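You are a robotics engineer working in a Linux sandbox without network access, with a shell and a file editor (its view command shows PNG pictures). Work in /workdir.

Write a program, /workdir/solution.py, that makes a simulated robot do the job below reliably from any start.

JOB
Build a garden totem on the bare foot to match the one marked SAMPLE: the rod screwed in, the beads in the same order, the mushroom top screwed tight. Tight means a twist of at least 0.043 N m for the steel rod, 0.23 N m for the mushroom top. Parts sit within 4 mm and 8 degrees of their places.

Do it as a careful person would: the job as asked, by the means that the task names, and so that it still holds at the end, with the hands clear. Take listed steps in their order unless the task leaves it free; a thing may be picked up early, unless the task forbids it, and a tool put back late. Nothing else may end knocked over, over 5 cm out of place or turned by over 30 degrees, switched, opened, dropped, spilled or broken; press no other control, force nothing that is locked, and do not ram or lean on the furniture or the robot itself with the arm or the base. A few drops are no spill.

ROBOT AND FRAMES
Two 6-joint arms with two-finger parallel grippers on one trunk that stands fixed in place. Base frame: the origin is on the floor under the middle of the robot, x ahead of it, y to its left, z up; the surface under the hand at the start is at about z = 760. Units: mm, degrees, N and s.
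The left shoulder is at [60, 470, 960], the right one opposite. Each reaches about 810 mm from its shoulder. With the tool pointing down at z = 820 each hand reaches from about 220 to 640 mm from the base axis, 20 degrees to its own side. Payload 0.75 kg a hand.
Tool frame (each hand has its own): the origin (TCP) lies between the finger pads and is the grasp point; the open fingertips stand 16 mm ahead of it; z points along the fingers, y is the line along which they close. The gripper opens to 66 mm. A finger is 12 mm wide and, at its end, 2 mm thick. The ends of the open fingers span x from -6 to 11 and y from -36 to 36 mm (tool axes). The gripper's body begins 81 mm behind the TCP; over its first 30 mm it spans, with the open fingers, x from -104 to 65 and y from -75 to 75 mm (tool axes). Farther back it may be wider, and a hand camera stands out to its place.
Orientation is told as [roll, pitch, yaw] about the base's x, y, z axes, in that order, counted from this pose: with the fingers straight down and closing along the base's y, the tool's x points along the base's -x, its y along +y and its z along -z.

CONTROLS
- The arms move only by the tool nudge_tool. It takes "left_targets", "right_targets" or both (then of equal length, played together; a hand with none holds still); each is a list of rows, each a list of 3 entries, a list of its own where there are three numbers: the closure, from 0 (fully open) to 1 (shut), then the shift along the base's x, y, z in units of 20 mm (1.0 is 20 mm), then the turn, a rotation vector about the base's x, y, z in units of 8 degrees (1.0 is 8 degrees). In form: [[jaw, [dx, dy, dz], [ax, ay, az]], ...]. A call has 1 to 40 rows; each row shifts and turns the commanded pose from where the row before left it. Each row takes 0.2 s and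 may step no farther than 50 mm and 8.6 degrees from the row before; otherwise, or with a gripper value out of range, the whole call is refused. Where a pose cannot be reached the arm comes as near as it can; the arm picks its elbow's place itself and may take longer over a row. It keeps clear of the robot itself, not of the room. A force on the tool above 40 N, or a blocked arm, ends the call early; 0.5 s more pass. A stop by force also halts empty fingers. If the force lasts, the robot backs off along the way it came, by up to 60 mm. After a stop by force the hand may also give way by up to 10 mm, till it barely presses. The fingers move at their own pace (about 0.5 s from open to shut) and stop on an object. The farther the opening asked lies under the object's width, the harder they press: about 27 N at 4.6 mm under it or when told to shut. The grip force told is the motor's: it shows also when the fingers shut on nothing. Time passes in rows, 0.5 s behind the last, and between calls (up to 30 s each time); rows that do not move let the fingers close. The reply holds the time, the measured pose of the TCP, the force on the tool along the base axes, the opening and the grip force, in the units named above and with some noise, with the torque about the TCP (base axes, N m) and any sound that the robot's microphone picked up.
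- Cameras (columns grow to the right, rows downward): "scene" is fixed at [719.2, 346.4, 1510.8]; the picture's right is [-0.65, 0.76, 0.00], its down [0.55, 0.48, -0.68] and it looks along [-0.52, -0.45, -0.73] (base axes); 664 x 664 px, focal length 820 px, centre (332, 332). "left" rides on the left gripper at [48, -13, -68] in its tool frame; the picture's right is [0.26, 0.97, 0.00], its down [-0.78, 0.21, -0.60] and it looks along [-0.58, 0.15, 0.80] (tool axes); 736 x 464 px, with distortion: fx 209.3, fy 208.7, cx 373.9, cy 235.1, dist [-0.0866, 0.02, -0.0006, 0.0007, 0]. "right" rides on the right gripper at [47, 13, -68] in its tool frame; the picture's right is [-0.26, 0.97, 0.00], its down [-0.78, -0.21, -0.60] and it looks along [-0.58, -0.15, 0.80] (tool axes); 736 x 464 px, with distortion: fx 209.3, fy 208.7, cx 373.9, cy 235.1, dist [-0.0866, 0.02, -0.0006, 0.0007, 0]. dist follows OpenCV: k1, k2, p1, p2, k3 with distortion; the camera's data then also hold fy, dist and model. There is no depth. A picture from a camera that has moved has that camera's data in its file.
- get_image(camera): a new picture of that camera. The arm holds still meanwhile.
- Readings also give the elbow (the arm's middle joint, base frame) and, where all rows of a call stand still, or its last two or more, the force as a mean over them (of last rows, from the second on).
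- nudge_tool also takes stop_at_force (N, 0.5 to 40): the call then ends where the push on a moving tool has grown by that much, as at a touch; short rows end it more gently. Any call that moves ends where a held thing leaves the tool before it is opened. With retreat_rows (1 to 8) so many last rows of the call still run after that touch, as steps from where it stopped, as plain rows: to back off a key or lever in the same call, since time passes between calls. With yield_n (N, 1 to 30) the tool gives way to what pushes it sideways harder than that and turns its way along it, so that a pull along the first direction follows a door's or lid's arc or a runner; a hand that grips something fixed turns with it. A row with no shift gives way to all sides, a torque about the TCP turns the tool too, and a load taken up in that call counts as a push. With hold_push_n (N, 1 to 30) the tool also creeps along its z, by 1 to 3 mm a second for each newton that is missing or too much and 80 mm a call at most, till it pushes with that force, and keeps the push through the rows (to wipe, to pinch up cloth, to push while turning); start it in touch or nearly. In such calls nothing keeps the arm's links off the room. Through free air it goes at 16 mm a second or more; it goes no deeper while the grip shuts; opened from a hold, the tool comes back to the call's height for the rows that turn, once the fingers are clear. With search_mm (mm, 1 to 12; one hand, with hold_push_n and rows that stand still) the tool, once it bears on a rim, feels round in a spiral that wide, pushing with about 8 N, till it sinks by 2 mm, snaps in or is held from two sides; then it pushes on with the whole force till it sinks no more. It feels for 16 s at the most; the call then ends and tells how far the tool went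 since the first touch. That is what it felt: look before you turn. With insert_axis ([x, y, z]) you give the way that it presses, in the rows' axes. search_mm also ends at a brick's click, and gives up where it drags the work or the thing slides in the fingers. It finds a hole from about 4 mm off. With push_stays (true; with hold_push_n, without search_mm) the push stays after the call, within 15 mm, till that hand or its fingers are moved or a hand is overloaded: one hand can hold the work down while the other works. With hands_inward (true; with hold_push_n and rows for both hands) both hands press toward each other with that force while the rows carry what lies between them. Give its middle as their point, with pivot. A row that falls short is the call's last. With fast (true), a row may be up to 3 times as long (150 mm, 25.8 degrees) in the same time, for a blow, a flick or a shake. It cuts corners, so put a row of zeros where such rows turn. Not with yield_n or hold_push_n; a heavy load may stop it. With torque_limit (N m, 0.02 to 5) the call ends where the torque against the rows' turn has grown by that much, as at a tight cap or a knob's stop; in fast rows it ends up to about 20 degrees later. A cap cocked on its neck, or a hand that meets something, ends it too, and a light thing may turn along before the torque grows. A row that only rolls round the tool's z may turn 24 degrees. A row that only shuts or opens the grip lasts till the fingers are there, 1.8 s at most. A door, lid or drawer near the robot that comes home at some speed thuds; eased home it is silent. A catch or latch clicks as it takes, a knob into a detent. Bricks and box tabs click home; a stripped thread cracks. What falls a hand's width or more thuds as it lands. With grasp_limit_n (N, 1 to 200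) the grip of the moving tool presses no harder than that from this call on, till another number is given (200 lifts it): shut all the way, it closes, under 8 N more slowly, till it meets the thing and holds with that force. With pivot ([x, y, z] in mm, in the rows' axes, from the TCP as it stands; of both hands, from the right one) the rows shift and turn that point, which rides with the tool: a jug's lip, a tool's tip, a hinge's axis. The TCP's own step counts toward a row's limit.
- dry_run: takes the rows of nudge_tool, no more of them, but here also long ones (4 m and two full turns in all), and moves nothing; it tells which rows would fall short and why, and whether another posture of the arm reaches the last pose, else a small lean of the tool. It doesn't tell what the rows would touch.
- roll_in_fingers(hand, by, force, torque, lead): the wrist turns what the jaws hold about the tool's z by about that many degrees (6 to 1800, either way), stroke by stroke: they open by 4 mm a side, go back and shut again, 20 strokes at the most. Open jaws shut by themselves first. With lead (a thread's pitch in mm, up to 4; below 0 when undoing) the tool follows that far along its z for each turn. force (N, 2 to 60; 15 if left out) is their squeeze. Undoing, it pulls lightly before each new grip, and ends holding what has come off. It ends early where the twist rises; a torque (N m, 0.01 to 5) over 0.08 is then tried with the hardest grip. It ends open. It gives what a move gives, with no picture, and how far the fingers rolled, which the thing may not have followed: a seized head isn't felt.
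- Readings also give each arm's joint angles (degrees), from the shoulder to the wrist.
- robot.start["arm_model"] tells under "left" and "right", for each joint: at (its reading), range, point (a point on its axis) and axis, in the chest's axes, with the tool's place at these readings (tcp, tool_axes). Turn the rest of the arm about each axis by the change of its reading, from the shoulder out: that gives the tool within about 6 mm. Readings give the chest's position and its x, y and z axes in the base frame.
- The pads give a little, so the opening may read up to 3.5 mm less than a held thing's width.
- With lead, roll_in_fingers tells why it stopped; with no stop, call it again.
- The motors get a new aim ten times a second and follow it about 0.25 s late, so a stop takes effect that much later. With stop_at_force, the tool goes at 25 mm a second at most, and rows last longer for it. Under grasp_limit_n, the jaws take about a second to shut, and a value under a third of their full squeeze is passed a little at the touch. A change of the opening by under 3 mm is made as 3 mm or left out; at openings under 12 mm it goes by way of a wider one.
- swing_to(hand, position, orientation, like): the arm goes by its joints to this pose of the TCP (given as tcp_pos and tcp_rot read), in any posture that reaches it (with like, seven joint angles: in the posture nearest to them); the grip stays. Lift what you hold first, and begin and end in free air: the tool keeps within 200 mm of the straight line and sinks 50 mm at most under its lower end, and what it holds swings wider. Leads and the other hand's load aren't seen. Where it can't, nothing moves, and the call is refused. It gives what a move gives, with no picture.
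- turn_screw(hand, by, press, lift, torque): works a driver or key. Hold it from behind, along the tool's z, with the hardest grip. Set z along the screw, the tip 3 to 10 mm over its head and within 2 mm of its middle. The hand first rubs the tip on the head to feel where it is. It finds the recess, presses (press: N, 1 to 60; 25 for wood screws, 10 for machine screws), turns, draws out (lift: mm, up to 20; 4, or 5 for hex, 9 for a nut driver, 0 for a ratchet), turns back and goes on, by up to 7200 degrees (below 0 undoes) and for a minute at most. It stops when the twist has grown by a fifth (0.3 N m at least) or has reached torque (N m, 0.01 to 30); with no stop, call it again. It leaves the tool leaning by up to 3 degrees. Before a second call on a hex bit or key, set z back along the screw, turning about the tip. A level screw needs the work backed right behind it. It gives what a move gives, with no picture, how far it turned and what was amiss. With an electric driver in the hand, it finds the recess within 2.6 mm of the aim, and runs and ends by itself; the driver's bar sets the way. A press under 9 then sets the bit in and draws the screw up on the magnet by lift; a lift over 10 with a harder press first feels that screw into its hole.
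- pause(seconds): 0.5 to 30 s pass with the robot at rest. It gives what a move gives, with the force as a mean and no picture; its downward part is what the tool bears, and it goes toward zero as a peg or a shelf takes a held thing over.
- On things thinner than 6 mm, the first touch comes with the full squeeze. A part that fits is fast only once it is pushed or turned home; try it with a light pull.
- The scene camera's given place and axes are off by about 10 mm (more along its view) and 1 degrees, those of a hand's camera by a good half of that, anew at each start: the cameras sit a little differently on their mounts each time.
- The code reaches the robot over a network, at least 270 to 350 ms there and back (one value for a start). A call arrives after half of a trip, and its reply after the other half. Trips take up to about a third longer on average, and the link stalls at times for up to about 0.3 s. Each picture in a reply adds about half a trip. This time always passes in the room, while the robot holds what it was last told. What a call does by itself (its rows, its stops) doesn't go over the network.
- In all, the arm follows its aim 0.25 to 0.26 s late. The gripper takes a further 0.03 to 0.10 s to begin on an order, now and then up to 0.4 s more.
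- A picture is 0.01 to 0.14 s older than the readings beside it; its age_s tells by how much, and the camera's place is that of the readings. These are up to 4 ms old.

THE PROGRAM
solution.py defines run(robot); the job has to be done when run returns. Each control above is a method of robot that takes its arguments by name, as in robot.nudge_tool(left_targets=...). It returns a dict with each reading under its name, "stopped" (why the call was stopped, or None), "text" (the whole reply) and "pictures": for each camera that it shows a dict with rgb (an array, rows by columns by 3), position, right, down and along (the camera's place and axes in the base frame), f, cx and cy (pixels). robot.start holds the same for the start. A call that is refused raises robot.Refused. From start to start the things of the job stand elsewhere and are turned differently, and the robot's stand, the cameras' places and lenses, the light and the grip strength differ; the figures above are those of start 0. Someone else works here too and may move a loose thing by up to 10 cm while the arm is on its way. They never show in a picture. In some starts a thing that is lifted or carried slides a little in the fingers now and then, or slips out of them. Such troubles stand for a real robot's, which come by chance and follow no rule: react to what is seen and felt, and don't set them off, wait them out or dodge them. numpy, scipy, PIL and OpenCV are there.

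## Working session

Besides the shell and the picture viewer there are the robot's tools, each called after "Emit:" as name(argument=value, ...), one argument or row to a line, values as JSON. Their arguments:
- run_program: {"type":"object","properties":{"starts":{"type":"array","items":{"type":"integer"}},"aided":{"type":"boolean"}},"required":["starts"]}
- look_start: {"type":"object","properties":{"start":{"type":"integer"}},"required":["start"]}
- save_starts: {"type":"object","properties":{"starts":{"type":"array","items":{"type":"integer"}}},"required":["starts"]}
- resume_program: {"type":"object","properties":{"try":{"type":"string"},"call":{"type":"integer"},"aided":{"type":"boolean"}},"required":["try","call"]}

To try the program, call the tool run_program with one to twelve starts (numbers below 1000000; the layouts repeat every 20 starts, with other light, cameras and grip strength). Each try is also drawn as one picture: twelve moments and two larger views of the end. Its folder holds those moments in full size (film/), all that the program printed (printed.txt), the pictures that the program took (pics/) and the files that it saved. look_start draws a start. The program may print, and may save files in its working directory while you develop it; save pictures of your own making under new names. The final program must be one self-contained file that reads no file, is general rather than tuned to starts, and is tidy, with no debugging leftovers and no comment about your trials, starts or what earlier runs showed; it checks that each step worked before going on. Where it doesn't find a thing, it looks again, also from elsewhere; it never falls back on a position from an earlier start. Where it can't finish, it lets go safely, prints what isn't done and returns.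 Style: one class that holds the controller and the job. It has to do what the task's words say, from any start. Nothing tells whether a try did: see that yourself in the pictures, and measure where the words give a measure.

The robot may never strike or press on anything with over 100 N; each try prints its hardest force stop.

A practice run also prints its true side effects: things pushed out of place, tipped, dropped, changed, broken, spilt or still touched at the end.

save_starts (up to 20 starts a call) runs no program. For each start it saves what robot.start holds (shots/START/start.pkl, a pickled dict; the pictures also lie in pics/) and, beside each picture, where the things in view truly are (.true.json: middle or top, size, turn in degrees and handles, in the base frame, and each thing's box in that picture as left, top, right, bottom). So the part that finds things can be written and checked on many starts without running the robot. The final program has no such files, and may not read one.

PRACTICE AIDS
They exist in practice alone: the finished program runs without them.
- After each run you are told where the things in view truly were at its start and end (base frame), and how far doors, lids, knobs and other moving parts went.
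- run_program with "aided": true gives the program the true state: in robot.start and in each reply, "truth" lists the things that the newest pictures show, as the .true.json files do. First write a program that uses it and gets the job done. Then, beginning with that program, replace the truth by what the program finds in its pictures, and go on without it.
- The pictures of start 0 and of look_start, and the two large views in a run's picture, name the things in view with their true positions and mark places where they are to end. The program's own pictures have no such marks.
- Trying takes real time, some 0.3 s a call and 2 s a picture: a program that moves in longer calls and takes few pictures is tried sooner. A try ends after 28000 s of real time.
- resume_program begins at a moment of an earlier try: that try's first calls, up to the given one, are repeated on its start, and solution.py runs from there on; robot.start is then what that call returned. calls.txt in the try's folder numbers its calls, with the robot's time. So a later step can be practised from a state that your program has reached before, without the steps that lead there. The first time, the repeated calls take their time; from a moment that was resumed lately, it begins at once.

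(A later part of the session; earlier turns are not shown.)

```bash
cd /workdir/src; sed -n 1,480p e_job.py
```

```text
# The controller and the job

MODEL_DOUBT = np.r_[np.array([1, 0.7, 0.7, 2, 1.5, 3.5]) * DEG, 25, 25, 1.5, 6 * DEG]
MODEL_DRIFT = np.r_[np.array([0.15, 0.15, 0.2, 0.6, 0.4, 0.6]) * DEG, 0.3, 0.3, 0, 0.05 * DEG]
MOUNT_DOUBT, FOOT_PLAY = np.repeat([0.3, 0.002], 3), np.array([0.7, 0.7, 0.02])
PARKING = {"left": np.array([280.0, 470, 1100]), "right": np.array([280.0, -470, 1100])}
SEARCH_SPOTS = [(-60, 130), (-60, -130), (40, 0), (-140, 0), (40, 260), (-120, 280), (60, -130), (-120, -280),
                (160, 130), (160, -100), (0, -320), (0, 400)]
BEST_LEAN, LEAST_PLACING_LEAN, SETTING_LEANS = 25 * DEG, -22 * DEG, (-46 * DEG, 60 * DEG)
GRASP_LEANS = np.array([-150, -135, -120, -105, -90, -75, -60, -40, -20, -10, 0, 10, 18, 25, 32, 40, 47,
                        60, 75, 90, 105, 120, 127, 135, 150, 165, 180]) * DEG
TILT_SLACKS = (0.2, 0.2, 0.3, 0.3, 0.45, 0.45)
BOARD_SEEN = 0.33


class TotemBuilder:
    """Steers both arms by what their cameras see of the board, and builds the totem with them."""

    def __init__(self, robot):
        self.robot, self.reply = robot, robot.start
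        self.arms = [Record(hand=hand, model=np.r_[np.zeros(8), BOARD_LEVEL, 0], doubt=np.diag(MODEL_DOUBT ** 2),
                            mount=relative(make_view(robot.start["pictures"][hand]), *read_pose(robot.start, hand)),
                            seen=read_joints(robot.start, hand), command=None, trim=np.zeros(6),
                            opening=FULL_OPENING, white=None, part=None, held=None, parked=False)
                     for hand in SHOULDER]
        self.foot, self.poses = np.zeros(3), {ROD.name: IN_HOLDER}
        self.last_spots, self.tried, self.order, self.built = {}, [], [], []

    # Moving

    def joints(self, arm):
        return read_joints(self.reply, arm.hand)

    def tool(self, arm):
        return true_pose(arm.hand, arm.model, self.joints(arm))

    def reading(self, arm, name):
        return np.array(self.reply[arm.hand + "_" + name], float)

    def anchor(self, arm):
        """Sets the arm's command to where the arm is, so that the command is known."""
        if arm.command is None:
            q = self.joints(arm)
            command = q + dead_band(q)[0]
            place, axes, _ = forward(arm.hand, command)
            angles = Rotation.from_matrix(axes @ DOWN).as_euler("xyz", degrees=True)
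            self.reply = self.robot.swing_to(hand=arm.hand, position=place.tolist(), orientation=angles.tolist(),
                                             like=self.reading(arm, "joint angles").tolist())
            arm.command = command

    def nudge(self, arm, steps, **options):
        jaw = float(np.clip(1 - arm.opening / FULL_OPENING, 0, 1))
        rows = [[jaw, (shift / 20).tolist(), (vector / (8 * DEG)).tolist()] for shift, vector in steps]
        for first in range(0, len(rows), 40):
            self.reply = self.robot.nudge_tool(**{arm.hand + "_targets": rows[first:first + 40]}, **options)
            cause = self.reply["stopped"]
            if cause:
                arm.command = None
                if arm.part or not ("left the tool" in cause or "torque" in cause):
                    raise RuntimeError(cause)
                return

    def send(self, arm, commands, fast=False, **options):
        """Plays joint commands as rows of tool steps."""
        poses, steps = [forward(arm.hand, q) for q in [arm.command] + commands], []
        for (place, axes, _), (next_place, next_axes, _) in zip(poses, poses[1:]):
            shift, vector = next_place - place, turn_vector(next_axes @ axes.T)
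            count = 1 + int(max(np.linalg.norm(shift) / 48, np.linalg.norm(vector) / ((25 if fast else 8.4) * DEG)))
            steps += [(shift / count, vector / count)] * count
        arm.command = commands[-1]
        self.nudge(arm, steps + [np.zeros((2, 3))], fast=fast, **options)

    def steer(self, arm, route, free=True, **options):
        """Leads the joints along a route, allowing for their sag and friction; a free move refines that."""
        self.anchor(arm)
        q = self.joints(arm)
        middle, half = dead_band(q)
        side, run, commands = np.clip((arm.command - q - middle) / half, -1, 1), np.zeros(6), []
        for step in np.diff([q] + route, axis=0):
            q = q + step
            side, run = np.clip(side + step / (0.04 * DEG), -1, 1), np.where(step * run >= 0, run + step, step)
            middle, half = dead_band(q)
            commands.append(q + middle + side * (half + arm.trim))
        self.send(arm, commands, **options)
        if free and arm.command is not None:
            if np.linalg.norm(forward(arm.hand, q)[0] - self.reading(arm, "tcp_pos")) > 12:
                arm.command = None
                raise RuntimeError("the " + arm.hand + " arm doesn't get where it should")
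            short = (q - self.joints(arm)) * (np.abs(run) > DEG)
            short /= max(1, np.abs(short).max() / (0.4 * DEG))
            arm.command = arm.command - 0.45 * short
            arm.trim = np.clip(arm.trim + 0.12 * short * np.sign(run), -0.2 * DEG, 0.3 * DEG)

    def slide(self, arm, place, axes, step=25.0, free=True):
        self.steer(arm, line_between(arm, self.tool(arm), place, axes, step), free)

    def travel(self, arm, place, axes):
        """Goes to a pose over everything on the table, with the other arm out of the way."""
        for other in self.arms:
            if other is not arm:
                self.park(other)
        arm.parked = False
        self.steer(arm, route_between(arm, self.maps(), self.load_points(arm), self.tool(arm), place, axes))

    def park(self, arm):
        if not arm.parked:
            goal = true_pose(arm.hand, arm.model, inverse(arm.hand, PARKING[arm.hand], DOWN))
            self.steer(arm, route_between(arm, self.maps(), self.load_points(arm), self.tool(arm), **vars(goal)))
            arm.parked = True

    def settle(self, arm, place, axes, point=GRIP_POINT, leeway=0.8, tries=5):
        """Takes out what a move has left over at a point of the tool, with as few joints as will do."""
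        scale = 1 / np.array([leeway, leeway, 2, 1.2 * DEG, 1.2 * DEG, 2 * DEG])
        last_way, last_q = np.zeros(6), self.joints(arm)
        for _ in range(tries):
            self.anchor(arm)
            q, tool = self.joints(arm), self.tool(arm)
            miss = scale * np.r_[place + axes @ point - posed(point, tool), turn_vector(axes @ tool.axes.T)]
            if np.linalg.norm(miss) < 1.2:
                return
            shifts, turns = about_z(-arm.model[9]) @ forward(arm.hand, q + arm.model[:6])[2].reshape(2, 3, 6)
            step = fewest_joints(np.r_[shifts + np.cross(turns.T, axes @ point).T, turns] * scale[:, None], miss)
            if not step.any():
                return
            way, (middle, half) = np.sign(step), dead_band(q)
            command = np.where(way == 0, (arm.command + q + middle) / 2, q + step + middle + way * (half + arm.trim))
            stuck = (way != 0) & (way == last_way) & (np.abs(q - last_q) < 0.06 * DEG)
            last_way, last_q = way, q
            self.send(arm, [np.where(stuck, way * np.maximum(way * command, way * arm.command + JOINT_JERK), command)])

    def sink(self, arm, place, axes, depths):
        """Goes down from a pose to one depth after the other, till something holds the tool back."""
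        for depth in depths:
            self.slide(arm, place - Z * depth, axes, free=False)
            above = self.tool(arm).place[2] - place[2]
            patience = 4 if self.reading(arm, "wrist_force")[2] > 12 else 6 if above < 2.5 else 10
            if above + depth > patience:
                return

    def set_jaws(self, arm, opening, force=FULL_GRIP):
        arm.opening = opening
        self.nudge(arm, [np.zeros((2, 3))], grasp_limit_n=force)

    def grips(self, arm, part):
        return max(2 * part.radius - 7, 2) < self.reading(arm, "grip_width") < 2 * part.radius + 2.5

    def bodies(self, *without):
        return [posed(PARTS[name].bulk, pose) for name, pose in self.poses.items() if name not in without]

    def maps(self, *without):
        return height_maps(self.bodies(*without))

    def load_points(self, arm):
        points = gripper_points(self.reading(arm, "grip_width"))
        return np.r_[points, posed(arm.part.bulk, arm.held)] if arm.part else points

    # Looking

    def photograph(self, arm):
        return make_view(self.robot.get_image(camera=arm.hand)["pictures"][arm.hand])

    def carried(self, arm):
        """The corners of the fingers and of what they hold, in the board's frame."""
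        bodies = list(finger_corners(self.reading(arm, "grip_width"), -45.0))
        bodies += [posed(arm.part.bulk, arm.held)] if arm.part else []
        return [posed(corners, self.tool(arm)) for corners in bodies]

    def scenery(self, arm, *without):
        return BOARD + [solid(corners, edged=False) for corners in self.carried(arm) + self.bodies(*without)]

    def align(self, arm, view, model, doubt, rough):
        """The arm's model, its doubt and the view as a fit of the board corrects them, with the fit's quality."""
        def seen_with(model):
            tool = true_pose(arm.hand, model, self.joints(arm))
            return placed(view, posed(arm.mount.eye, tool), tool.axes @ arm.mount.axes)

        expected, probes = seen_with(model), [seen_with(model + step) for step in np.eye(10) * 1e-4]
        white = measure_white(expected)
        view.white = expected.white = arm.white if white is None else white
        if view.white is None:
            return Record(quality=0.0)
        effect = np.stack([np.r_[probe.eye - expected.eye, turn_vector(probe.axes @ expected.axes.T)] / 1e-4
                           for probe in probes], 1)
        view_doubt = effect @ doubt @ effect.T + np.diag(MOUNT_DOUBT ** 2)
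        prior = block_diag(view_doubt, np.diag(FOOT_PLAY ** 2))
        step = search_board(expected)[0] if rough else np.zeros(6)
        state, covariance, quality = fit_board(expected, self.scenery(arm), step, prior)
        gain = doubt @ effect.T @ np.linalg.inv(view_doubt)
        return Record(model=model + gain @ state[:6], doubt=doubt - gain @ (view_doubt - covariance[:6, :6]) @ gain.T,
                      view=shifted(expected, state), foot=state[6:] * FLAT, quality=quality)

    def lock_on(self, arm, view, boards):
        """Tries rough poses of the board on a view and adopts the best, if the board truly shows there."""
        doubt = np.diag(MODEL_DOUBT ** 2)
        fits = [self.align(arm, view, np.r_[np.zeros(6), board], doubt, True) for board in boards]
        fit = max(fits, key=lambda fit: fit.quality)
        if fit.quality < BOARD_SEEN:
            return False
        fit = self.align(arm, view, fit.model, doubt, False)
        arm.model, arm.doubt, arm.white, arm.seen = fit.model, fit.doubt, fit.view.white, self.joints(arm)
        self.note_parts(arm, fit.view)
        return True

    def look(self, arm):
        """Takes a picture, corrects the arm's model by it and notes where the loose parts lie."""
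        view, q = self.photograph(arm), self.joints(arm)
        doubt = arm.doubt + np.diag(MODEL_DRIFT * min(1, 0.15 + 2 * np.abs(q - arm.seen).max())) ** 2
        fit = self.align(arm, view, arm.model, doubt, False)
        if fit.quality < BOARD_SEEN:
            other = self.align(arm, view, arm.model, doubt + np.diag(MODEL_DOUBT ** 2) / 4, True)
            fit = other if other.quality > max(BOARD_SEEN, fit.quality + 0.1) else fit
        arm.model, arm.doubt, arm.white, arm.seen, self.foot = fit.model, fit.doubt, fit.view.white, q, fit.foot
        fit.view.quality = fit.quality
        self.note_parts(arm, fit.view)
        return fit.view

    def note_parts(self, arm, view):
        sort_colours(view)
        view.found, view.carried = {}, self.carried(arm)
        for name, part in PARTS.items():
            if name not in self.built and part is not arm.part:
                pose = find_loose(view, part, self.poses.get(name))
                if pose:
                    self.poses[name] = view.found[name] = pose

    def find_board(self):
        """Lets each arm's camera find the board, from one place after another."""
        lost, known = list(self.arms), []
        for out, aside, lean in ((400, 190, 10), (470, 190, 25), (330, 260, 0), (450, 330, 20)):
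            for arm in lost:
                side = np.sign(SHOULDER[arm.hand][1])
                goal = inverse(arm.hand, np.array([out, side * aside, 1100]), leaning(-side * 30 * DEG, lean * DEG))
                self.steer(arm, list(np.linspace(self.joints(arm), goal, 10)[1:]))
            views = {arm.hand: self.photograph(arm) for arm in lost}
            for arm in lost:
                arm.mount.rgb = np.maximum(arm.mount.rgb, views[arm.hand].rgb)  # only the fingers stay dark
                arm.mount = find_mount(arm.mount, self.reading(arm, "grip_width"))
            for arm in lost * 2:
                view = views[arm.hand]
                if arm.white is None and self.lock_on(arm, view, known or guess_board_poses(view, 3)):
                    known = [arm.model[6:]]
            lost = [arm for arm in lost if arm.white is None]
            if not lost:
                return
        raise RuntimeError("the board isn't found")

    def view_spot(self, spot, distance, lean, aside=0.0):
        """Looks at a spot from about this distance and lean, with the arm that does so best."""
        maps, choices = self.maps(), []
        for arm in self.arms:
            points = self.load_points(arm)
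            for swing, more, farther in itertools.product(np.arange(-60, 61, 20) * DEG, (0, 0.2, 0.4), (0, 60, 130)):
                axes = leaning(heading(spot - shoulder_of(arm)) + aside + swing, lean + more)
                place = spot - axes @ (arm.mount.eye + (distance + farther) * unit(Z - 0.25 * X))
                ease = ease_of(arm, maps, points, [place, place - 30 * Z], axes)
                if ease is not None:
                    choices.append((ease - abs(swing) / 2 - more - farther / 200 - 0.3 * arm.parked, arm, place, axes))
        if not choices:
            return None
        _, arm, place, axes = max(choices, key=lambda choice: choice[0])
        self.travel(arm, place, axes)
        return self.look(arm)

    def read_sample(self):
        for aside in (0, 0.6, -0.6):
            view = self.view_spot(SAMPLE + 95 * Z, 230, 40 * DEG, aside)
            self.order = view and read_order(view, SAMPLE)
            if self.order:
                return
        raise RuntimeError("the sample's beads can't be made out")

    def find(self, part):
        """Where a part lies; if that isn't known, looks for it from one place after another."""
        near = [self.last_spots[part.name][:2]] if part.name in self.last_spots else []
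        for spot in near + SEARCH_SPOTS:
            if part.name in self.poses:
                break
            self.view_spot(np.r_[spot, 0.0], 300, 5 * DEG)
        if part.name not in self.poses:
            raise RuntimeError("the " + part.name + " isn't found")
        return self.poses[part.name]

    def forget(self, part):
        self.last_spots[part.name] = self.poses.pop(part.name).place

    def look_at_foot(self, arm):
        view = self.look(arm)
        if view.quality < BOARD_SEEN:
            raise RuntimeError("the foot doesn't show where it should")
        return view

    def check_hold(self, arm):
        """Looks how the part sits in the fingers; True if it sits as was thought."""
        view, held = placed(self.look_at_foot(arm), arm.mount.eye, arm.mount.axes), arm.held
        arm.held = find_held(view, arm.part, held)
        return arm.held is held

    # Planning

    def seat(self, part):
        """The height of a part's middle on the finished totem."""
        if part is ROD:
            return ROD_TIP - ROD_LENGTH / 2
        if part is TOP:
            return ROD_TIP - TOP_LEAD_IN - TOP_THREAD + part.height / 2
        below = itertools.takewhile(lambda bead: bead is not part, self.order)
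        return FOOT_HEIGHT + sum(bead.height for bead in below) + part.height / 2

    def plan_placing(self, arm, part, held, maps):
        """The best tool axes that hold a part upright over the foot, with their ease; None if there are none."""
        lean, upright = upright_grip(part, held)
        if not LEAST_PLACING_LEAN <= lean <= part.most_lean:
            return None
        seat, points, choices = self.seat(part), gripper_points(opening_for(part)), []
        lowest = seat if part is ROD or part is TOP else release_height(part, held, upright, seat)
        for swing in np.arange(-105, 106, 15) * DEG:
            axes = about_z(heading(-shoulder_of(arm)) + swing) @ upright
            places = [Z * height - axes @ held.place for height in (lowest, part.entry + part.height / 2 + 20)]
            ease = ease_of(arm, maps, points, places, axes)
            if ease is not None:
                choices.append(Record(axes=axes, ease=ease - (lowest - seat) / 100))
        return max(choices, key=lambda choice: choice.ease, default=None)

    def plan_grasp(self, part, pose):
        """The best way to take a part: if possible, one that needs no second grasp and hasn't failed before."""
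        maps, totem_maps = self.maps(part.name), self.maps(part.name, *self.built)
        frame, holds = tilt_to(axis_near(part, pose, Z)), []
        for arm, lean in itertools.product(self.arms, GRASP_LEANS):
            held = Record(place=GRIP_POINT - part.grip_level * leaning(0, lean)[2], axes=leaning(0, lean).T)
            placing, lean = self.plan_placing(arm, part, held, totem_maps), upright_grip(part, held)[0]
            worth = placing.ease if placing else -1 - 3 * abs(lean - np.clip(lean, *SETTING_LEANS))
            if lean > part.least_lean:
                holds.append((arm, held.axes.T, worth - abs(lean - BEST_LEAN) / 3 - 0.1 * arm.parked))
        for count, opening in ((72, opening_for(part)), (360, 2 * part.radius + 7)):
            points, choices = gripper_points(opening), []
            for (arm, hold, worth), way in itertools.product(holds, circle(count)):
                axes = frame @ about_z(heading(way)) @ hold
                grasp = axes[2, 2] < -np.cos(61 * DEG) and abs(axes[2, 1]) < 0.45 and grasp_with(part, pose, axes, maps)
                if grasp:
                    grasp.aloft = within_reach(arm, grasp.place + 140 * (-axes[:, 2] if part is ROD else Z), axes)
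                    places = [grasp.place, grasp.place + 25 * grasp.way, grasp.aloft]
                    grasp.arm, grasp.opening, grasp.ease = arm, opening, ease_of(arm, maps, points, places, axes)
                    if grasp.ease is not None:
                        flaws = abs(axes[2, 1]) / 2 + grasp.lack / 50 + 0.3 * times_tried(grasp, self.tried)
                        choices.append((worth + grasp.ease - flaws, grasp))
            best = max(choices, key=lambda choice: choice[0], default=(0, None))[1]
            if best and best.ease > 0:
                break
        if not best:
            raise RuntimeError("the " + part.name + " can't be reached")
        self.tried.append(best)
        return best

    def plan_strokes(self, part):
        """The arm, and its tool axes in clockwise order, for the widest stroke about the totem's axis."""
        maps, points, choices = self.maps(*self.built), gripper_points(opening_for(part)), []
        spot = Z * (self.seat(part) + part.turning_level + 3)
        for arm, lean in itertools.product(self.arms, np.array([0, 14, 22, 30, 38, 46]) * DEG):
            def free(axes):
                q = joints_for(arm, spot - axes @ TURNING_POINT, axes)
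                return in_range(q, -5 * DEG) and headroom(maps[8], arm_points(arm, q, points)).min() > 5

            swings = np.arange(56, -57, -8) if lean else np.arange(120, -121, -20)
            sweep = [leaning(heading(-shoulder_of(arm)) + swing * DEG, lean) for swing in swings]
            for run in [list(run) for passable, run in itertools.groupby(sweep, free) if passable]:
                angle = (len(run) - 1) * (swings[0] - swings[1]) * DEG
                choices.append(Record(arm=arm, sweep=run, angle=angle, fast=not lean, worth=angle - lean / 2))
        plan = max(choices, key=lambda choice: choice.worth, default=None)
        if not plan or plan.angle < 20 * DEG:
            raise RuntimeError("there is no room to turn the " + part.name)
        return plan

    # Handling the parts

    def approach(self, part, slack):
        """Brings the open fingers round a part, looking on the way; None if it shifts, or tilts by over `slack`."""
        pose = self.find(part)
        grasp = self.plan_grasp(part, pose)
        arm = grasp.arm
        self.set_jaws(arm, grasp.opening)
        if grasp.ease < 0.3 or part is ROD:
            self.travel(arm, grasp.aloft, grasp.axes)
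            self.look(arm)
            self.slide(arm, grasp.place + 65 * grasp.way, grasp.axes, 12)
        else:
            self.travel(arm, grasp.place + 65 * grasp.way, grasp.axes)
        for height in (25, 0, None):
            view = self.look(arm)
            if part is ROD:  # close by, the camera sees the rod end on and can't make it out
                plausible = height != 25
            else:
                plausible = colour_share(view, part, pose, self.scenery(arm, part.name)) > 0.87 - slack / 2
            if part.name not in view.found and not plausible:
                self.forget(part)
                return None
            seen = view.found.get(part.name, pose)
            before = axis_near(part, pose, Z)
            after, shift = axis_near(part, seen, before), np.linalg.norm(seen.place - pose.place)
            if shift > (12 if height == 25 else 5) or tilt_between(before, after) > slack:
                return None
            axes = turn(np.cross(before, after) * TILT_SLACKS[0] / slack) @ grasp.axes
            pose, grasp = seen, grasp_with(part, seen, axes, self.maps(part.name))
            if not grasp:
                return None
            if height is not None:
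                self.slide(arm, grasp.place + height * grasp.way, grasp.axes, 12)
            if height != 25:
                self.settle(arm, grasp.place, grasp.axes, leeway=1.0)
        grasp.arm = arm
        return grasp

    def pick_up(self, part):
        grasp = next(filter(None, (self.approach(part, slack) for slack in TILT_SLACKS)), None)
        if not grasp:
            raise RuntimeError("the " + part.name + " doesn't keep still")
        arm = grasp.arm
        self.set_jaws(arm, 0)
        self.forget(part)
        if not self.grips(arm, part):
            raise RuntimeError("the grasp missed the " + part.name)
        arm.part, arm.held = part, pinched(grasp.pose, self.tool(arm))
        if part is ROD:
            self.draw_out(arm)
        self.slide(arm, grasp.place + (20 + part.hover) * grasp.way, grasp.axes, 10, free=False)
        return arm

    def draw_out(self, arm):
        """Eases the rod out of its holder. A pull toward the wrist would cock it, so the hand bears the other way."""
        start, aim = self.tool(arm), 0.0
        ahead = unit(start.axes[:, 2] * FLAT)
        for _ in range(20):
            risen = self.tool(arm).place[2] - start.place[2]
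            if risen > 2 * HOLDER_HEIGHT:
                return
            bias, aim = np.interp(aim - risen, (4, 14), (1.5, 5)), min(aim, risen + 9) + 7
            self.slide(arm, start.place + aim * Z + bias * ahead, start.axes, 3.5, free=False)
        self.let_go(arm, start.place[2] + 120)
        raise RuntimeError("the rod sticks in its holder")

    def let_go(self, arm, clear_at):
        """Opens the fingers where they are and lifts them to this height."""
        part, tool = arm.part, self.tool(arm)
        self.poses[part.name] = Record(place=posed(arm.held.place, tool), axes=tool.axes @ arm.held.axes)
        arm.part = None
        self.set_jaws(arm, opening_for(part))
        self.slide(arm, tool.place * FLAT + Z * clear_at, tool.axes, 15)

    def plan_setting_down(self, arm):
        """The tool's pose that stands the held part on a free and handy spot of the board; the rod is laid down."""
        part, held, maps, choices = arm.part, arm.held, self.maps(), []
        wanted = upright_grip(part, held)[0] - (part is ROD) * np.pi / 2
        leans = np.clip(wanted, *SETTING_LEANS) + np.array([-18, -8, 0, 8, 18]) * DEG
        leans = np.unique(np.clip(leans, *SETTING_LEANS))
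        points = gripper_points(opening_for(part))
        core = posed(np.linspace(-0.4, 0.4, 12)[:, None] * Z * part.height, held)
        ends = np.r_[posed(part.corners, held), points[points[:, 2] > 15] + Z]
        shoulder = min(map(shoulder_of, self.arms), key=np.linalg.norm)
        for spots in free_spots(maps, part.radius):
            for spot, swing, lean in itertools.product(spots, np.arange(-120, 121, 30) * DEG, leans):
                axes = leaning(heading(spot - shoulder_of(arm)) + swing, lean)
                place = spot - axes @ held.place * FLAT + Z * (1 - (ends @ axes[2]).min())
                ease = ease_of(arm, maps, np.r_[points, core], [place, place + 40 * Z], axes)
                if ease is not None:
                    pose, far = Record(arm=arm, place=place, axes=axes), max(np.linalg.norm(spot - shoulder) - 580, 0)
                    choices.append((ease - 3 * abs(lean - wanted) - far / 100 - times_tried(pose, self.tried), pose))
            if choices:
                self.tried.append(max(choices, key=lambda choice: choice[0])[1])
                return self.tried[-1].place, self.tried[-1].axes
        raise RuntimeError("there is no room to put the " + part.name + " down")

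    def set_down(self, arm):
        part, (place, axes) = arm.part, self.plan_setting_down(arm)
        self.travel(arm, place + 30 * Z, axes)
        self.look(arm)
        self.slide(arm, place + 6 * Z, axes, 12)
        self.sink(arm, place + 6 * Z, axes, (3, 6))
        self.let_go(arm, place[2] + 70)
        self.forget(part)

    def bring_over_foot(self, part):
```

```bash
cd /workdir/src; sed -n 480,720p e_job.py
```

```text
    def bring_over_foot(self, part):
        """Takes a part and holds it upright a little over its way in; gives the arm and its tool axes."""
        arm = next((arm for arm in self.arms if arm.part is part), None)
        for earlier in range(8):
            if not arm or not arm.part:
                arm = self.pick_up(part)
            plan = self.plan_placing(arm, part, arm.held, self.maps(*self.built))
            if not plan:
                self.set_down(arm)
                continue
            self.travel(arm, self.place_over(arm, plan.axes, part.hover), plan.axes)
            if part is ROD and not earlier:
                self.feel_length(arm, plan.axes)
            if self.check_hold(arm):
                return arm, plan.axes
        raise RuntimeError("the " + part.name + " can't be held upright")

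    def place_over(self, arm, axes, gap):
        """The tool's place that holds the part's lower end this far over its way in."""
        return self.foot + Z * (arm.part.entry + gap) - axes @ lower_end(arm.part, arm.held)

    def depth_in(self, arm):
        """Looks how far the part's lower end lies under its way in; a touch may have swung the rod."""
        if arm.part is ROD:
            self.check_hold(arm)
        else:
            self.look_at_foot(arm)
        return arm.part.entry - posed(lower_end(arm.part, arm.held), self.tool(arm))[2]

    def feel_length(self, arm, axes):
        """Sets the rod on the foot beside the hole, to feel how far it has slid through the fingers."""
        self.look_at_foot(arm)
        place = self.place_over(arm, axes, 0) + 12 * unit(axes[:, 1] * FLAT)
        self.sink(arm, place, axes, np.r_[np.arange(-ROD.hover, 0, 4), 0, 2, 4])
        self.look_at_foot(arm)
        for _ in range(2):
            slid = posed(lower_end(ROD, arm.held), self.tool(arm))[2] - ROD.entry
            arm.held = Record(place=arm.held.place - slid * axis_near(ROD, arm.held, BACKWARD), axes=arm.held.axes)
            if self.check_hold(arm):
                break
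        self.slide(arm, self.tool(arm).place + 10 * Z, axes, 5)

    def touch_down(self, arm, axes, depth):
        """Lowers the part on the totem's axis; gives how far its end got into its way in."""
        end = lower_end(arm.part, arm.held)
        self.slide(arm, self.place_over(arm, axes, 4), axes, 8)
        self.look_at_foot(arm)
        self.settle(arm, self.place_over(arm, axes, 4), axes, end, 0.5)
        self.sink(arm, self.place_over(arm, axes, 0), axes, np.arange(-2, depth + 1, 2))
        reached = self.depth_in(arm)
        if arm.part is ROD and 0.3 < reached < 2:  # caught on the hole's chamfer
            self.settle(arm, self.place_over(arm, axes, -ROD_LEAD_IN), axes, end, 0.5, 3)
            reached = self.depth_in(arm)
        return reached

    def enter(self, part, depth, enough):
        """Feeds a part's lower end into the foot or onto the rod, feeling about if it doesn't go at once."""
        arm, axes = self.bring_over_foot(part)
        held = arm.held
        for arm.held in likely_holds(part, held):
            upright = tilt_to(axes @ axis_near(part, arm.held, BACKWARD)).T @ axes
            if self.touch_down(arm, upright, depth) > enough:
                return arm, upright
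            arm.held = held
            self.slide(arm, self.tool(arm).place + 20 * Z, upright, 8)
            if not self.check_hold(arm):
                break
        raise RuntimeError("the " + part.name + " doesn't go in")

    def height_on_totem(self, view, part):
        """How far over its seat a part shows on the totem; None if it doesn't show there."""
        middle = upright_at(self.foot + Z * (self.seat(part) + part.thread / 2))
        seen = view and find_standing(view, part, middle, np.array([0.7, 0.7, 4]))
        if not seen or (np.abs(seen.place - middle.place) > [4, 4, 10]).any():
            return None
        return seen.place[2] - self.seat(part)

    def confirm(self, view, part):
        if self.height_on_totem(view, part) is not None:
            self.poses[part.name] = upright_at(self.foot + Z * (self.seat(part) + part.thread))
            self.built.append(part.name)
        return part.name in self.built

    def add(self, part):
        """Stands the rod in the foot, threads a bead or sets the top on the rod, and sees that it is there."""
        if part.name in self.last_spots and not any(arm.part for arm in self.arms):
            if self.confirm(self.view_spot(Z * self.seat(part), 190, 25 * DEG), part):
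                return
            if part.name in self.poses and np.linalg.norm(self.poses[part.name].place[:2]) < 15:
                self.forget(part)
        if part is ROD:
            arm, axes = self.enter(part, ROD_LEAD_IN + 3, 1.6)
        elif part is TOP:
            arm, axes = self.enter(part, TOP_LEAD_IN + 3, 4.0)
        else:
            arm, axes = self.enter(part, 12, 8.0)
            height = release_height(part, arm.held, axes, self.seat(part))
            self.slide(arm, self.foot + Z * height - axes @ arm.held.place, axes, 8, free=False)
        self.let_go(arm, max(self.seat(part) + part.height / 2 + part.thread, ROD_TIP) + 35)
        if not self.confirm(self.look_at_foot(arm), part):
            raise RuntimeError("the " + part.name + " doesn't show on the totem")

    # Screwing

    def sweep(self, plan, orientations, height, **options):
        """Swings the tool round the totem's axis."""
        route = [joints_for(plan.arm, self.foot + Z * height - axes @ TURNING_POINT, axes) for axes in orientations]
        self.steer(plan.arm, route, fast=plan.fast, **options)

    def stroke(self, plan, part, height, force, push, **limit):
        """Grips at this height, turns clockwise, lets go and turns back; True if the twist ended the turn."""
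        arm, axes = plan.arm, plan.sweep[0]
        self.settle(arm, self.foot + Z * height - axes @ TURNING_POINT, axes, TURNING_POINT, 1.3, 3)
        self.set_jaws(arm, 0, force)
        if not self.grips(arm, part):
            raise RuntimeError("the fingers missed the " + part.name)
        self.sweep(plan, plan.sweep[1:], height - push, free=False, **limit)
        tight = "torque" in (self.reply["stopped"] or "")
        self.set_jaws(arm, min(2 * part.radius + 13, FULL_OPENING))
        reached = np.argmax([(axes * self.tool(arm).axes).sum() for axes in plan.sweep])
        self.sweep(plan, plan.sweep[max(reached - 1, 0)::-1], height)
        return tight

    def spare_thread(self, part):
        """Looks from the side how far a part still stands over its seat."""
        for arm in self.arms:
            if arm.opening < FULL_OPENING:
                self.set_jaws(arm, FULL_OPENING)
        for aside in (0, 0.6, -0.6):
            spare = self.height_on_totem(self.view_spot(Z * (ROD_TIP - 20), 150, 40 * DEG, aside), part)
            if spare is not None:
                return float(np.clip(spare, 0, part.thread))
        raise RuntimeError("the " + part.name + " doesn't show on the totem")

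    def begin_strokes(self, plan, part, height):
        """Comes down round the part and looks from both ends of a stroke, with the fingers open."""
        arm, middle = plan.arm, len(plan.sweep) // 2
        axes = plan.sweep[middle]
        self.set_jaws(arm, opening_for(part))
        self.travel(arm, self.foot + Z * (height + 55) - axes @ TURNING_POINT, axes)
        self.look_at_foot(arm)
        self.slide(arm, self.foot + Z * height - axes @ TURNING_POINT, axes, 12)
        self.sweep(plan, plan.sweep[middle::-1], height)
        self.look_at_foot(arm)
        self.sweep(plan, plan.sweep[1:], height)
        self.look_at_foot(arm)
        self.sweep(plan, plan.sweep[-2::-1], height)

    def tighten_rod(self):
        """The rod's small twist drowns in the joints' friction: turns on till it shows home, then some more."""
        plan = self.plan_strokes(ROD)
        for _ in range(4):
            spare = self.spare_thread(ROD)
            home, height = spare < 1.5, self.seat(ROD) + ROD.turning_level + spare
            self.begin_strokes(plan, ROD, height)
            for done in np.arange(0, spare + (2.5 if home else 1), PITCH * plan.angle / (2 * np.pi)):
                self.stroke(plan, ROD, height - min(done, spare), FULL_GRIP, 4 if spare - done > 3 else 1.5)
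            if home:
                self.poses[ROD.name] = upright_at(self.foot + Z * self.seat(ROD))
                return
        raise RuntimeError("the rod doesn't go down its thread")

    def tighten_top(self):
        """Turns the top till the twist stops two strokes in a row; grips harder if the fingers slip before."""
        plan, spare = self.plan_strokes(TOP), self.spare_thread(TOP)
        height, force, stops = self.seat(TOP) + TOP.turning_level + spare, 19.0, 0
        self.begin_strokes(plan, TOP, height)
        for done in np.arange(0, 2 * TOP_THREAD, PITCH * plan.angle / (2 * np.pi)):
            tight = self.stroke(plan, TOP, height - min(done, spare), force, 3 if spare - done > 2 else 1.5,
                                torque_limit=1.3 * TOP_TWIST)
            stops = stops + 1 if tight else 0
            if stops == 2:
                break
            force += done > spare + 1.5
        if self.spare_thread(TOP) > 2 or stops < 2:
            raise RuntimeError("the top doesn't screw tight")

    # The job

    def recover(self):
        """After a trouble: notes what has left the fingers, frees empty ones and lifts the hand."""
        for arm in self.arms:
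            if arm.parked:
                continue
            tool = self.tool(arm)
            if arm.part and not self.grips(arm, arm.part):
                self.last_spots[arm.part.name], arm.part = tool.place, None
            if not arm.part:
                self.set_jaws(arm, FULL_OPENING)
            self.slide(arm, tool.place + Z * 30, tool.axes, 10)

    def attempt(self, step, *parts):
        """Does a step; after a trouble, makes things safe and begins it anew. False if it never works."""
        for earlier in range(8):
            try:
                if earlier:
                    self.recover()
                step(*parts)
                return True
            except Exception as trouble:
                print("Trouble:", trouble)
        return False

    def withdraw(self):
        for arm in self.arms:
            if arm.part:
                self.set_down(arm)
            if arm.white is not None:
                self.park(arm)

    def steps(self):
        yield "finding the board", self.find_board
        yield "reading the sample", self.read_sample
        yield "standing the rod in the foot", self.add, ROD
        yield "screwing the rod tight", self.tighten_rod
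        for bead in self.order:
            yield "threading the " + bead.name, self.add, bead
        yield "setting the top on the rod", self.add, TOP
        yield "screwing the top tight", self.tighten_top

    def build(self):
        steps = self.steps()
        for name, *step in steps:
            if not self.attempt(*step):
                print("Not done:", ", ".join([name] + [later[0] for later in steps]))
                self.attempt(self.recover)
        self.attempt(self.withdraw)


def run(robot):
    TotemBuilder(robot).build()
```

```bash
cd /workdir/src; cat dev.py; echo ------; cat p9.py; echo -----; cat p12.py; echo -----; cat u.py; echo ----; cat t71.py; echo ----; cat t72.py; echo; cat ed.py; cat stats.py; grep -n "likely_holds" -A22 d_room.py
```

```text
# ---- development layer: logging only ----
import pickle, time, traceback, builtins
np.set_printoptions(suppress=True, linewidth=250, precision=1)
LOG = open("log.txt", "w")
STATE = None


class Proxy:
    def __init__(s, robot):
        s.r, s.n, s.truth, s.t, s.start, s.Refused, s.pics = robot, 0, {}, 0.0, robot.start, robot.Refused, 0
        s.note(robot.start)

    def note(s, r):
        for t in r.get("truth", []):
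            s.truth[t["name"]] = dict(t, n=s.n)
        s.t = r.get("t", s.t)

    def __getattr__(s, name):
        def call(**kw):
            r = getattr(s.r, name)(**kw)
            s.n += 1
            s.note(r)
            ex = [l for l in r["text"].split("\n") if not l.startswith(("left_", "right_", "chest", "t:", "taken", "left joints", "right joints", "truth", "stops so far"))]
            if ex:
                say("   #", ex)
            return r
        return call


def say(*a):
    builtins.print("%4d %5.0f" % (PROXY.n, PROXY.t), *a, file=LOG, flush=True)


def print(*a):
    say("PRINT", *a)
    builtins.print(PROXY.n, *a)


def brief(x):
    if isinstance(x, Record):
        if hasattr(x, "name"): return x.name
        if hasattr(x, "hand"): return x.hand
        if hasattr(x, "rgb"): return "view"
        if hasattr(x, "sweep"): return "plan(%s %d)" % (x.arm.hand, x.angle / DEG)
        if hasattr(x, "place"): return "pose(%s z%s%s)" % (x.place, x.axes[:, 2].round(2).tolist(), " q%.2f" % x.quality if hasattr(x, "quality") else "")
        return "rec"
    if isinstance(x, np.ndarray): return str(x) if x.ndim == 1 else "M"
    if isinstance(x, tuple): return "(" + ", ".join(map(brief, x)) + ")"
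    if isinstance(x, (float, np.floating)): return "%.2f" % x
    return str(x)


class Dev(TotemBuilder):
    views = []

    def frame(s):
        T = s.robot.truth
        if "totem board" not in T: return None
        if not hasattr(s, "fr"):
            f = T["totem board"]; B = about_z(np.radians(f["yaw"] + 90))
            s.fr = np.array(f["centre"]) * FLAT + B @ [30, 0, 0] + 770 * Z, B
        return s.fr

    def true(s, name):
        t = s.robot.truth.get(name); fr = s.frame()
        return None if not (t and fr) else Record(p=(np.array(t["centre"]) - fr[0]) @ fr[1], tilt=t.get("tilt", 0), yaw=t.get("yaw", 0), age=s.robot.n - t["n"])

    def tell(s, name):
        t = s.true(name)
        return "-" if not t else "%s t%d y%d%s" % (t.p, t.tilt, t.yaw, " (old)" if t.age else "")

    def look(s, arm):
        t0 = time.process_time(); v = super().look(arm); tool = s.tool(arm)
        out = []
        for name, pose in v.found.items():
            t = s.true(name)
            out.append("%s %s t%d/%s q%.2f" % (name[:2], pose.place - t.p if t else pose.place, np.arccos(min(1, pose.axes[2, 2])) / DEG, t.tilt if t else "?", getattr(pose, 'quality', 1)))
        say("  look", arm.hand, "q%.2f" % v.quality, "at", tool.place, "dq", arm.model[:6] / DEG, "foot", s.foot[:2], "cpu %.1f" % (time.process_time() - t0), "|", "; ".join(out))
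        if arm.part:
            say("     held", arm.part.name, "est", posed(arm.held.place, tool), "t%d" % (np.arccos(abs((tool.axes @ arm.held.axes)[2, 2])) / DEG), "true", s.tell(arm.part.name), "foot", s.tell("bare totem foot"), "w", s.reading(arm, "grip_width"))
        s.views.append(dict(n=s.robot.n, hand=arm.hand, eye=v.eye, axes=v.axes, white=v.white, quality=v.quality, tool=vars(tool), mount=(arm.mount.eye, arm.mount.axes), lens=(v.focal, v.middle, v.dist),
                            opening=float(s.reading(arm, "grip_width")), part=arm.part and arm.part.name, held=arm.part and vars(arm.held), built=list(s.built), foot=s.foot,
                            truth={k: vars(s.true(k)) for k in s.robot.truth if s.true(k)}, poses={k: vars(p) for k, p in s.poses.items()}))
        return v

    def check_hold(s, arm):
        before = arm.held; r = super().check_hold(arm)
        if arm.held is not before:
            say("     hold changed", brief(before), "->", brief(arm.held), "est", posed(arm.held.place, s.tool(arm)))
        return r

    def feel_length(s, arm, axes):
        before = arm.held; r = super().feel_length(arm, axes)
        say("     length felt", arm.held.place - before.place)
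        return r

    def stroke(s, plan, part, height, force, push, **k):
        y0 = s.true(part.name); r = super().stroke(plan, part, height, force, push, **k); y1 = s.true(part.name)
        say("  stroke h%.1f f%d" % (height, force), r, "Tz %.2f" % s.tz, "turn", y0 and round((y0.yaw - y1.yaw + 30) % 360 - 30), s.tell(part.name), "foot", s.tell("bare totem foot"), "Fz", s.fz)
        return r

    def sweep(s, plan, orientations, height, **k):
        super().sweep(plan, orientations, height, **k)
        if k: s.fz, s.tz = s.reading(plan.arm, "wrist_force"), s.reading(plan.arm, "wrist_torque")[2]

    def plan_grasp(s, part, pose):
        g = super().plan_grasp(part, pose)
        say("  grasp", part.name, g.arm.hand, "pose", brief(pose), "true", s.tell(part.name), "q", joints_for(g.arm, g.place, g.axes) / DEG, "lean %d" % (upright_grip(part, pinched(pose, g))[0] / DEG), "lack %.1f ease %.1f" % (g.lack, g.ease))
        return g

    def sink(s, arm, place, axes, depths):
        s.shorts = []; inner = s.slide
        def slide(a, p, *r, **k):
            inner(a, p, *r, **k); s.shorts.append("%.1f/%d" % (s.tool(a).place[2] - p[2], s.reading(a, "wrist_force")[2]))
        s.slide = slide
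        try: super().sink(arm, place, axes, depths)
        finally: del s.slide; say("     sink", *s.shorts)

    def touch_down(s, arm, axes, depth):
        r = super().touch_down(arm, axes, depth)
        say("  touch got %.1f" % r, "end", posed(lower_end(arm.part, arm.held), s.tool(arm)), "true", s.tell(arm.part.name), "foot", s.tell("bare totem foot"))
        return r

    def set_jaws(s, arm, opening, force=FULL_GRIP):
        super().set_jaws(arm, opening, force)

    def attempt(s, step, *parts):
        s.saved[s.robot.n] = pickle.dumps(dict(arms=[{**vars(a), "part": a.part and a.part.name, "mount": Record(**{**vars(a.mount), "rgb": None})} for a in s.arms], poses=s.poses, built=s.built, foot=s.foot,
                                               last_spots=s.last_spots, order=[b.name for b in s.order or []], fr=s.frame()))
        say("== STEP", step.__name__, *map(brief, parts))
        return super().attempt(step, *parts)


def traced(name):
    inner = getattr(Dev, name)
    def outer(s, *a, **k):
        try:
            r = inner(s, *a, **k)
        except Exception as e:
            say(" ", name, *map(brief, a), "RAISED", e); raise
        part = next((x for x in a if isinstance(x, Record) and hasattr(x, "name")), None)
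        say(" ", name, *map(brief, a), "->", brief(r), "| true " + s.tell(part.name) if part else "")
        return r
    outer.__name__ = name
    setattr(Dev, name, outer)


for _name in ("approach", "pick_up", "height_on_totem", "set_down", "let_go", "spare_thread", "begin_strokes", "recover", "lock_on", "view_spot"):
    traced(_name)


def run(robot):
    global PROXY
    PROXY = Proxy(robot)
    b = Dev.__new__(Dev) if STATE else Dev(PROXY); b.saved = {}
    try:
        if STATE:
            st = pickle.loads(STATE[0]); PROXY.n = STATE[1]; b.robot, b.reply, b.arms = PROXY, PROXY.start, [Record(), Record()]
            for a, d in zip(b.arms, st.pop("arms")):
                vars(a).update(d); a.part = a.part and PARTS[a.part]; a.command = None
            vars(b).update(st); b.order = [PARTS[n] for n in b.order]
            steps = b.steps; b.steps = lambda: itertools.islice(steps(), STATE[2], None)
        b.build()
        say("END", *[(n, b.tell(n)) for n in PARTS])
    except Exception:
        say(traceback.format_exc()); builtins.print(traceback.format_exc()[-600:])
    finally:
        pickle.dump((b.views, b.saved), open("views.pkl", "wb"))
------
# experiment: the rod is really held elsewhere / at another angle than believed; stop after it stands in the foot
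_pick = Dev.pick_up
def pick_up(s, part):
    c = np.random.default_rng(int(abs(s.robot.start["left_tcp_pos"][0] * 1000 + s.robot.start["right_tcp_pos"][2] * 10)))
    slide, swing = c.choice([0, 6, 15, 31, 31, 45]), c.choice([3, -3, -5, 5, -7, 7])
    ROD.grip_level += slide
    try: arm = _pick(s, part)
    finally: ROD.grip_level -= slide
    arm.held = swung(Record(place=arm.held.place + slide * axis_near(ROD, arm.held, BACKWARD), axes=arm.held.axes), swing)
    print("FALSE BELIEF slide", slide, "swing", swing)
    return arm
Dev.pick_up = pick_up
_steps = Dev.steps
Dev.steps = lambda s: itertools.islice(_steps(s), 3)
-----
# experiment: draw the rod out with a false sideways offset; stop after its length is felt
_draw = Dev.draw_out
def draw_out(s, arm):
    c = np.random.default_rng(int(abs(s.robot.start["left_tcp_pos"][0] * 1000 + s.robot.start["right_tcp_pos"][2] * 10)))
    err = ERRORS[c.integers(len(ERRORS))]; t0 = s.tool(arm); out = unit(t0.axes[:, 2] * FLAT); inner = s.slide; notes = []
    def slide(a, p, *r, **k):
        inner(a, p + err * out, *r, **k); t = s.tool(a); rod = s.true("steel rod")
        notes.append("[%.0f: b%.1f x%.1f z%.1f rod %d t%d]" % (p[2] - t0.place[2], (p - t0.place) @ out, (t.place - t0.place) @ out, t.place[2] - t0.place[2], rod.p[2] - 72, rod.tilt))
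    s.slide = slide
    try: _draw(s, arm)
    finally: del s.slide; say("DRAW err", err, *notes, "board", s.tell("totem board"))
Dev.draw_out = draw_out
ERRORS = [-3, -4.5, -6]
_steps = Dev.steps
Dev.steps = lambda s: itertools.islice(_steps(s), 3)
-----
from sol import *
import pickle, json, glob, time
np.set_printoptions(suppress=True, linewidth=200, precision=2)
def save(name, im): cv2.imwrite('/workdir/pics/' + name + '.png', im[..., ::-1])
def draw(view, sets, box=None, k=3):
    im = np.clip(view.rgb, 0, 255).astype(np.uint8)
    x0, y0, x1, y1 = box or (0, 0, im.shape[1], im.shape[0])
    im = cv2.copyMakeBorder(im, 300, 300, 300, 300, cv2.BORDER_CONSTANT)
    im = cv2.resize(im[y0+300:y1+300, x0+300:x1+300], None, fx=k, fy=k, interpolation=cv2.INTER_CUBIC)
    for pts, col in zip(sets, [(0,255,255),(255,0,255),(255,255,255),(0,0,0)]*9):
        for p in pts:
            if np.abs(p).max()<2000: cv2.circle(im, (int(((p[0] - x0 + .5) * k - .5) * 16), int(((p[1] - y0 + .5) * k - .5) * 16)), 16, col, -1, cv2.LINE_AA, 4)
    return im
def sheet(ims, n):
    ims = ims + [ims[0]*0] * (-len(ims) % n)
    return np.vstack([np.hstack(ims[i:i+n]) for i in range(0, len(ims), n)])
def shot(i):
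    s = pickle.load(open('/workdir/shots/%d/start.pkl' % i, 'rb')); T = {}
    for f in glob.glob('/workdir/shots/%d/pics/*.true.json' % i):
        for t in json.load(open(f))['things']: T[t['name']] = t
    return s, list(T.values())
NAMES = {'blue bead':'blue','yellow bead':'yellow','green bead':'green','pink bead':'pink','purple bead':'purple','mushroom top':'top','steel rod':'rod'}
def board_of(truth):
    f = [t for t in truth if 'totem board' in t['name']][0]; B = about_z(np.radians(f['yaw'] + 90))
    return np.array(f['centre']) * FLAT + B @ [30, 0, 0] + 770 * Z, B
def things(truth, o, B): return {NAMES[t['name']]: Record(p=(np.array(t['centre']) - o) @ B, tilt=t['tilt'], yaw=t['yaw']) for t in truth if t['name'] in NAMES}
def views():
    V=[]
    for d in pickle.load(open('/workdir/src/views.pkl','rb')):
        v=make_view(d['pic']); p,R=d['tool']; v=placed(v,p+R@d['mount'][0],R@d['mount'][1]); v.white=measure_white(v)
        v.tool=d['tool']; v.opening=d['opening']; v.force=d['force']; v.tag='%s/%d'%(d['run'],d['i']); v.parts=things(d['truth'],d['o'],d['B']); v.B=d['B']
        if v.white is None: v.white=V[-1].white
        V.append(v)
    return V
def start_views():
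    V=[]
    for i in range(20):
        s,T=shot(i); o,B=board_of(T)
        for h in SHOULDER:
            v=relative(make_view(s['pictures'][h]),o,B); v.white=measure_white(v)
            if v.white is None: continue
            x,m=search_board(v)
            x,C,q=fit_board(v,BOARD,x,np.diag(np.r_[[15]*3,[.06]*3,.7,.7,.02]**2))
            if q>.35:
                w=shifted(v,x); p,R=read_pose(s,h); m=relative(make_view(s['pictures'][h]),p,R); m=find_mount(m,66)
                Rt=w.axes@m.axes.T; w.tool=(w.eye-Rt@m.eye,Rt); w.opening=66; w.force=0; w.tag='shot%d%s'%(i,h[0]); w.parts=things(T,o,B); w.B=B; V.append(w)
    return V
K=dict(zip(['blue','yellow','green','pink','purple','top'],BEADS+[TOP]))
def prep(v): sort_colours(v); return v
def all_views(): return [prep(v) for v in views()+pickle.load(open('/workdir/src/sviews.pkl','rb'))]
def tilt_of(A): return np.degrees(np.arccos(np.clip(A[2,2],-1,1)))
def show_fit(v,part,f,size=300):
    e=outline(part.solids,relative(v,f.place,f.axes),4); c=project(v,f.place); r=int(36/np.linalg.norm(f.place-v.eye)*209*1.2)
    k=max(1,int(round(size/2/r))); b=(int(c[0])-r,int(c[1])-r,int(c[0])+r,int(c[1])+r)
    return cv2.resize(draw(v,[e.pixels],b,k),(size,size))
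def label(im,s): cv2.putText(im,s,(2,12),0,.42,(255,255,255),1,cv2.LINE_AA); return im

def run_views(pattern, want=None):
    out=[]
    for d in sorted(glob.glob('/workdir/runs/'+pattern)):
        try: V=pickle.load(open(d+'/views.pkl','rb'))[0]
        except Exception: continue
        for r in V:
            r=Record(**r); r.dir=d; r.tag=d.split('/')[-1].replace('_start','/')+':%d'%r.n
            if want is None or want(r): out.append(r)
    return out
PICS={}
def load(r):
    if r.dir not in PICS:
        V=pickle.load(open(r.dir+'/views.pkl','rb'))[0]; F=sorted([f for f in glob.glob(r.dir+'/pics/*.png')],key=lambda f:int(f.split('/')[-1].split('_')[0]))
        PICS[r.dir]=dict(zip([v['n'] for v in V][::-1],F[::-1]))
    f=PICS[r.dir][r.n]; assert r.hand in f,(f,r.tag)
    v=Record(eye=r.eye,axes=r.axes,focal=r.lens[0],middle=r.lens[1],dist=r.lens[2],rgb=cv2.imread(f)[...,::-1].astype(np.float32),white=r.white,quality=r.quality,tag=r.tag)
    tool=Record(**r.tool); v.tool=tool; v.carried=[posed(c,tool) for c in finger_corners(r.opening,-45.)]
    sort_colours(v); return v
----
from u import *
import re
front0 = (circle(48)[np.arange(-4, 5)] * 0.9 + np.linspace(-0.3, 0.4, 8)[:, None, None] * Z).reshape(-1, 3)
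res=[]
for d in sorted(glob.glob('/workdir/runs/0[2-5]*')):
    try: R=run_views(d.split('/')[-1]); r=R[0]
    except Exception: continue
    if r.n>12 or r.part: continue
    try: view=load(r)
    except Exception: continue
    front = front0 @ about_z(-heading(view.eye - SAMPLE)); row=[]
    for w in (0,0.5):
        paints={c:((1-w)*view.surely[c]+w*view.maybe[c]).astype(np.float32) for c in view.surely}
        def shares(order):
            tops = FOOT_HEIGHT + np.cumsum([bead.height for bead in order])
            bands = [SAMPLE + Z * (top - bead.height / 2) + front * (FLAT * bead.radius + Z * bead.height) for bead, top in zip(order, tops)]
            return [pick_up_colours(paints[bead.colour], project(view, band)).mean() for bead, band in zip(order, bands)]
        S=sorted(((sum(s),min(s),o==tuple(BEADS)) for o in itertools.permutations(BEADS) for s in [shares(o)]),reverse=True)
        row+=[S[0][2],S[0][1],S[0][0]-S[1][0],max(s[1] for s in S[1:])]
    res.append(row)
res=np.array(res,float); print(len(res))
for p in (0,2,10,50,100): print(p,np.percentile(res,p,axis=0))
----
from u import *
R={r.n:r for r in run_views('054_start407')}
ims=[]
for n in (34,62,136,138):
    r=R[n]; v=load(r); tool=v.tool
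    e=board_edges(v,BOARD+[solid(c,edged=False) for c in v.carried])
    held=Record(**r.held); sets=[e.pixels]
    tv=placed(v,*r.mount)
    sets.append(project(tv,np.array([lower_end(ROD,swung(held,s)) for s in (-8,-4,0,4,8)])))
    print(n,[(s,round(float(thread_merit(tv,swung(held,s))),3)) for s in np.arange(-10,10.1,1)])
    ims.append(label(draw(v,sets,None,1),str(n)))
save('a',sheet(ims,2))
save('b',sheet([draw(load(R[n]),[],(320,90,420,230),4) for n in (34,62,136,138)],4))

class Ed:
    def __init__(s,f): s.f='/workdir/src/'+f; s.s=open(s.f).read()
    def rep(s,a,b,n=1):
        assert s.s.count(a)==n,(s.s.count(a),a)
        s.s=s.s.replace(a,b); return s
    def between(s,a,b,new):
        i=s.s.index(a); j=s.s.index(b,i) if b else len(s.s)
        s.s=s.s[:i]+new+s.s[j:]; return s
    def __enter__(s): return s
    def __exit__(s,t,*a):
        if t is None: open(s.f,'w').write(s.s)
import glob,re,sys
for d in sorted(glob.glob('/workdir/runs/%s_start*'%sys.argv[1])):
    L=open(d+'/log.txt').read().split('\n'); steps=[]
    for l in L:
        if '== STEP' in l: steps.append([l.split('STEP ')[1],[]])
        elif steps: steps[-1][1].append(l)
    out=[]
    for name,ls in steps:
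        c=lambda s: sum(s in l for l in ls)
        if name.startswith('add'):
            got=[re.search(r'got (\S+)',l)[1] for l in ls if 'touch got' in l]
            s=name[4:6]+':'+('a%d'%c('  approach') if c('  approach')>1 else '')+('P%d'%c('  pick_up') if c('  pick_up')>1 else '')+'H'*c('hold changed')+'D'*c('set_down')+'!'*c('PRINT')+('('+','.join(got)+')' if len(got)>1 or name[4:6] in ('st',) else '')
            if not s.endswith(':'): out.append(s)
        elif name.startswith('tighten'):
            S=[re.search(r'f(\d+) (\w+) Tz (\S+) turn (\S+)',l) for l in ls if '  stroke' in l]
            sp=[re.search(r'-> (\S+)',l)[1] for l in ls if 'spare_thread' in l and '->' in l]
            out.append('%s[n%d sp %s end %s f%s]%s'%(name[8:],len(S),'/'.join(x[:3] for x in sp),' '.join('%s:%s'%(m[4],m[3]) for m in S[-2:]),S[-1][1] if S else '','!'*c('PRINT')))
        elif c('PRINT'): out.append(name+'!'*c('PRINT'))
    print(d.split('start')[1],' '.join(out))
160:def likely_holds(part, held):
161-    """The hold about as it is thought to be, then ways in which it may be a little off."""
162-    if part is ROD:
163-        return [swung(held, shift) for shift in (0, -2, 2)]
164-    outward = np.cross(Y, axis_near(part, held, BACKWARD))
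165-    return [Record(place=held.place + ahead * outward + aside * Y, axes=held.axes)
166-            for ahead, aside in ((0.5, 0), (1.3, 0), (3, 0), (-1.8, 0), (0.8, 2.2), (0.8, -2.2))]
167-
168-
169-def release_height(part, held, axes, seat):
170-    """How low a bead's middle can be led down the rod before the fingers or the palm meet something."""
171-    fingers = np.concatenate(finger_corners(2 * part.radius))
172-    lowest = min(((fingers - held.place) @ axes[2]).min(), -part.height / 2)
173-    return max(seat - part.height / 2 - lowest + 1.5, ROD_TIP + (74 + held.place[2]) / axes[2, 2])
174-
175-
```

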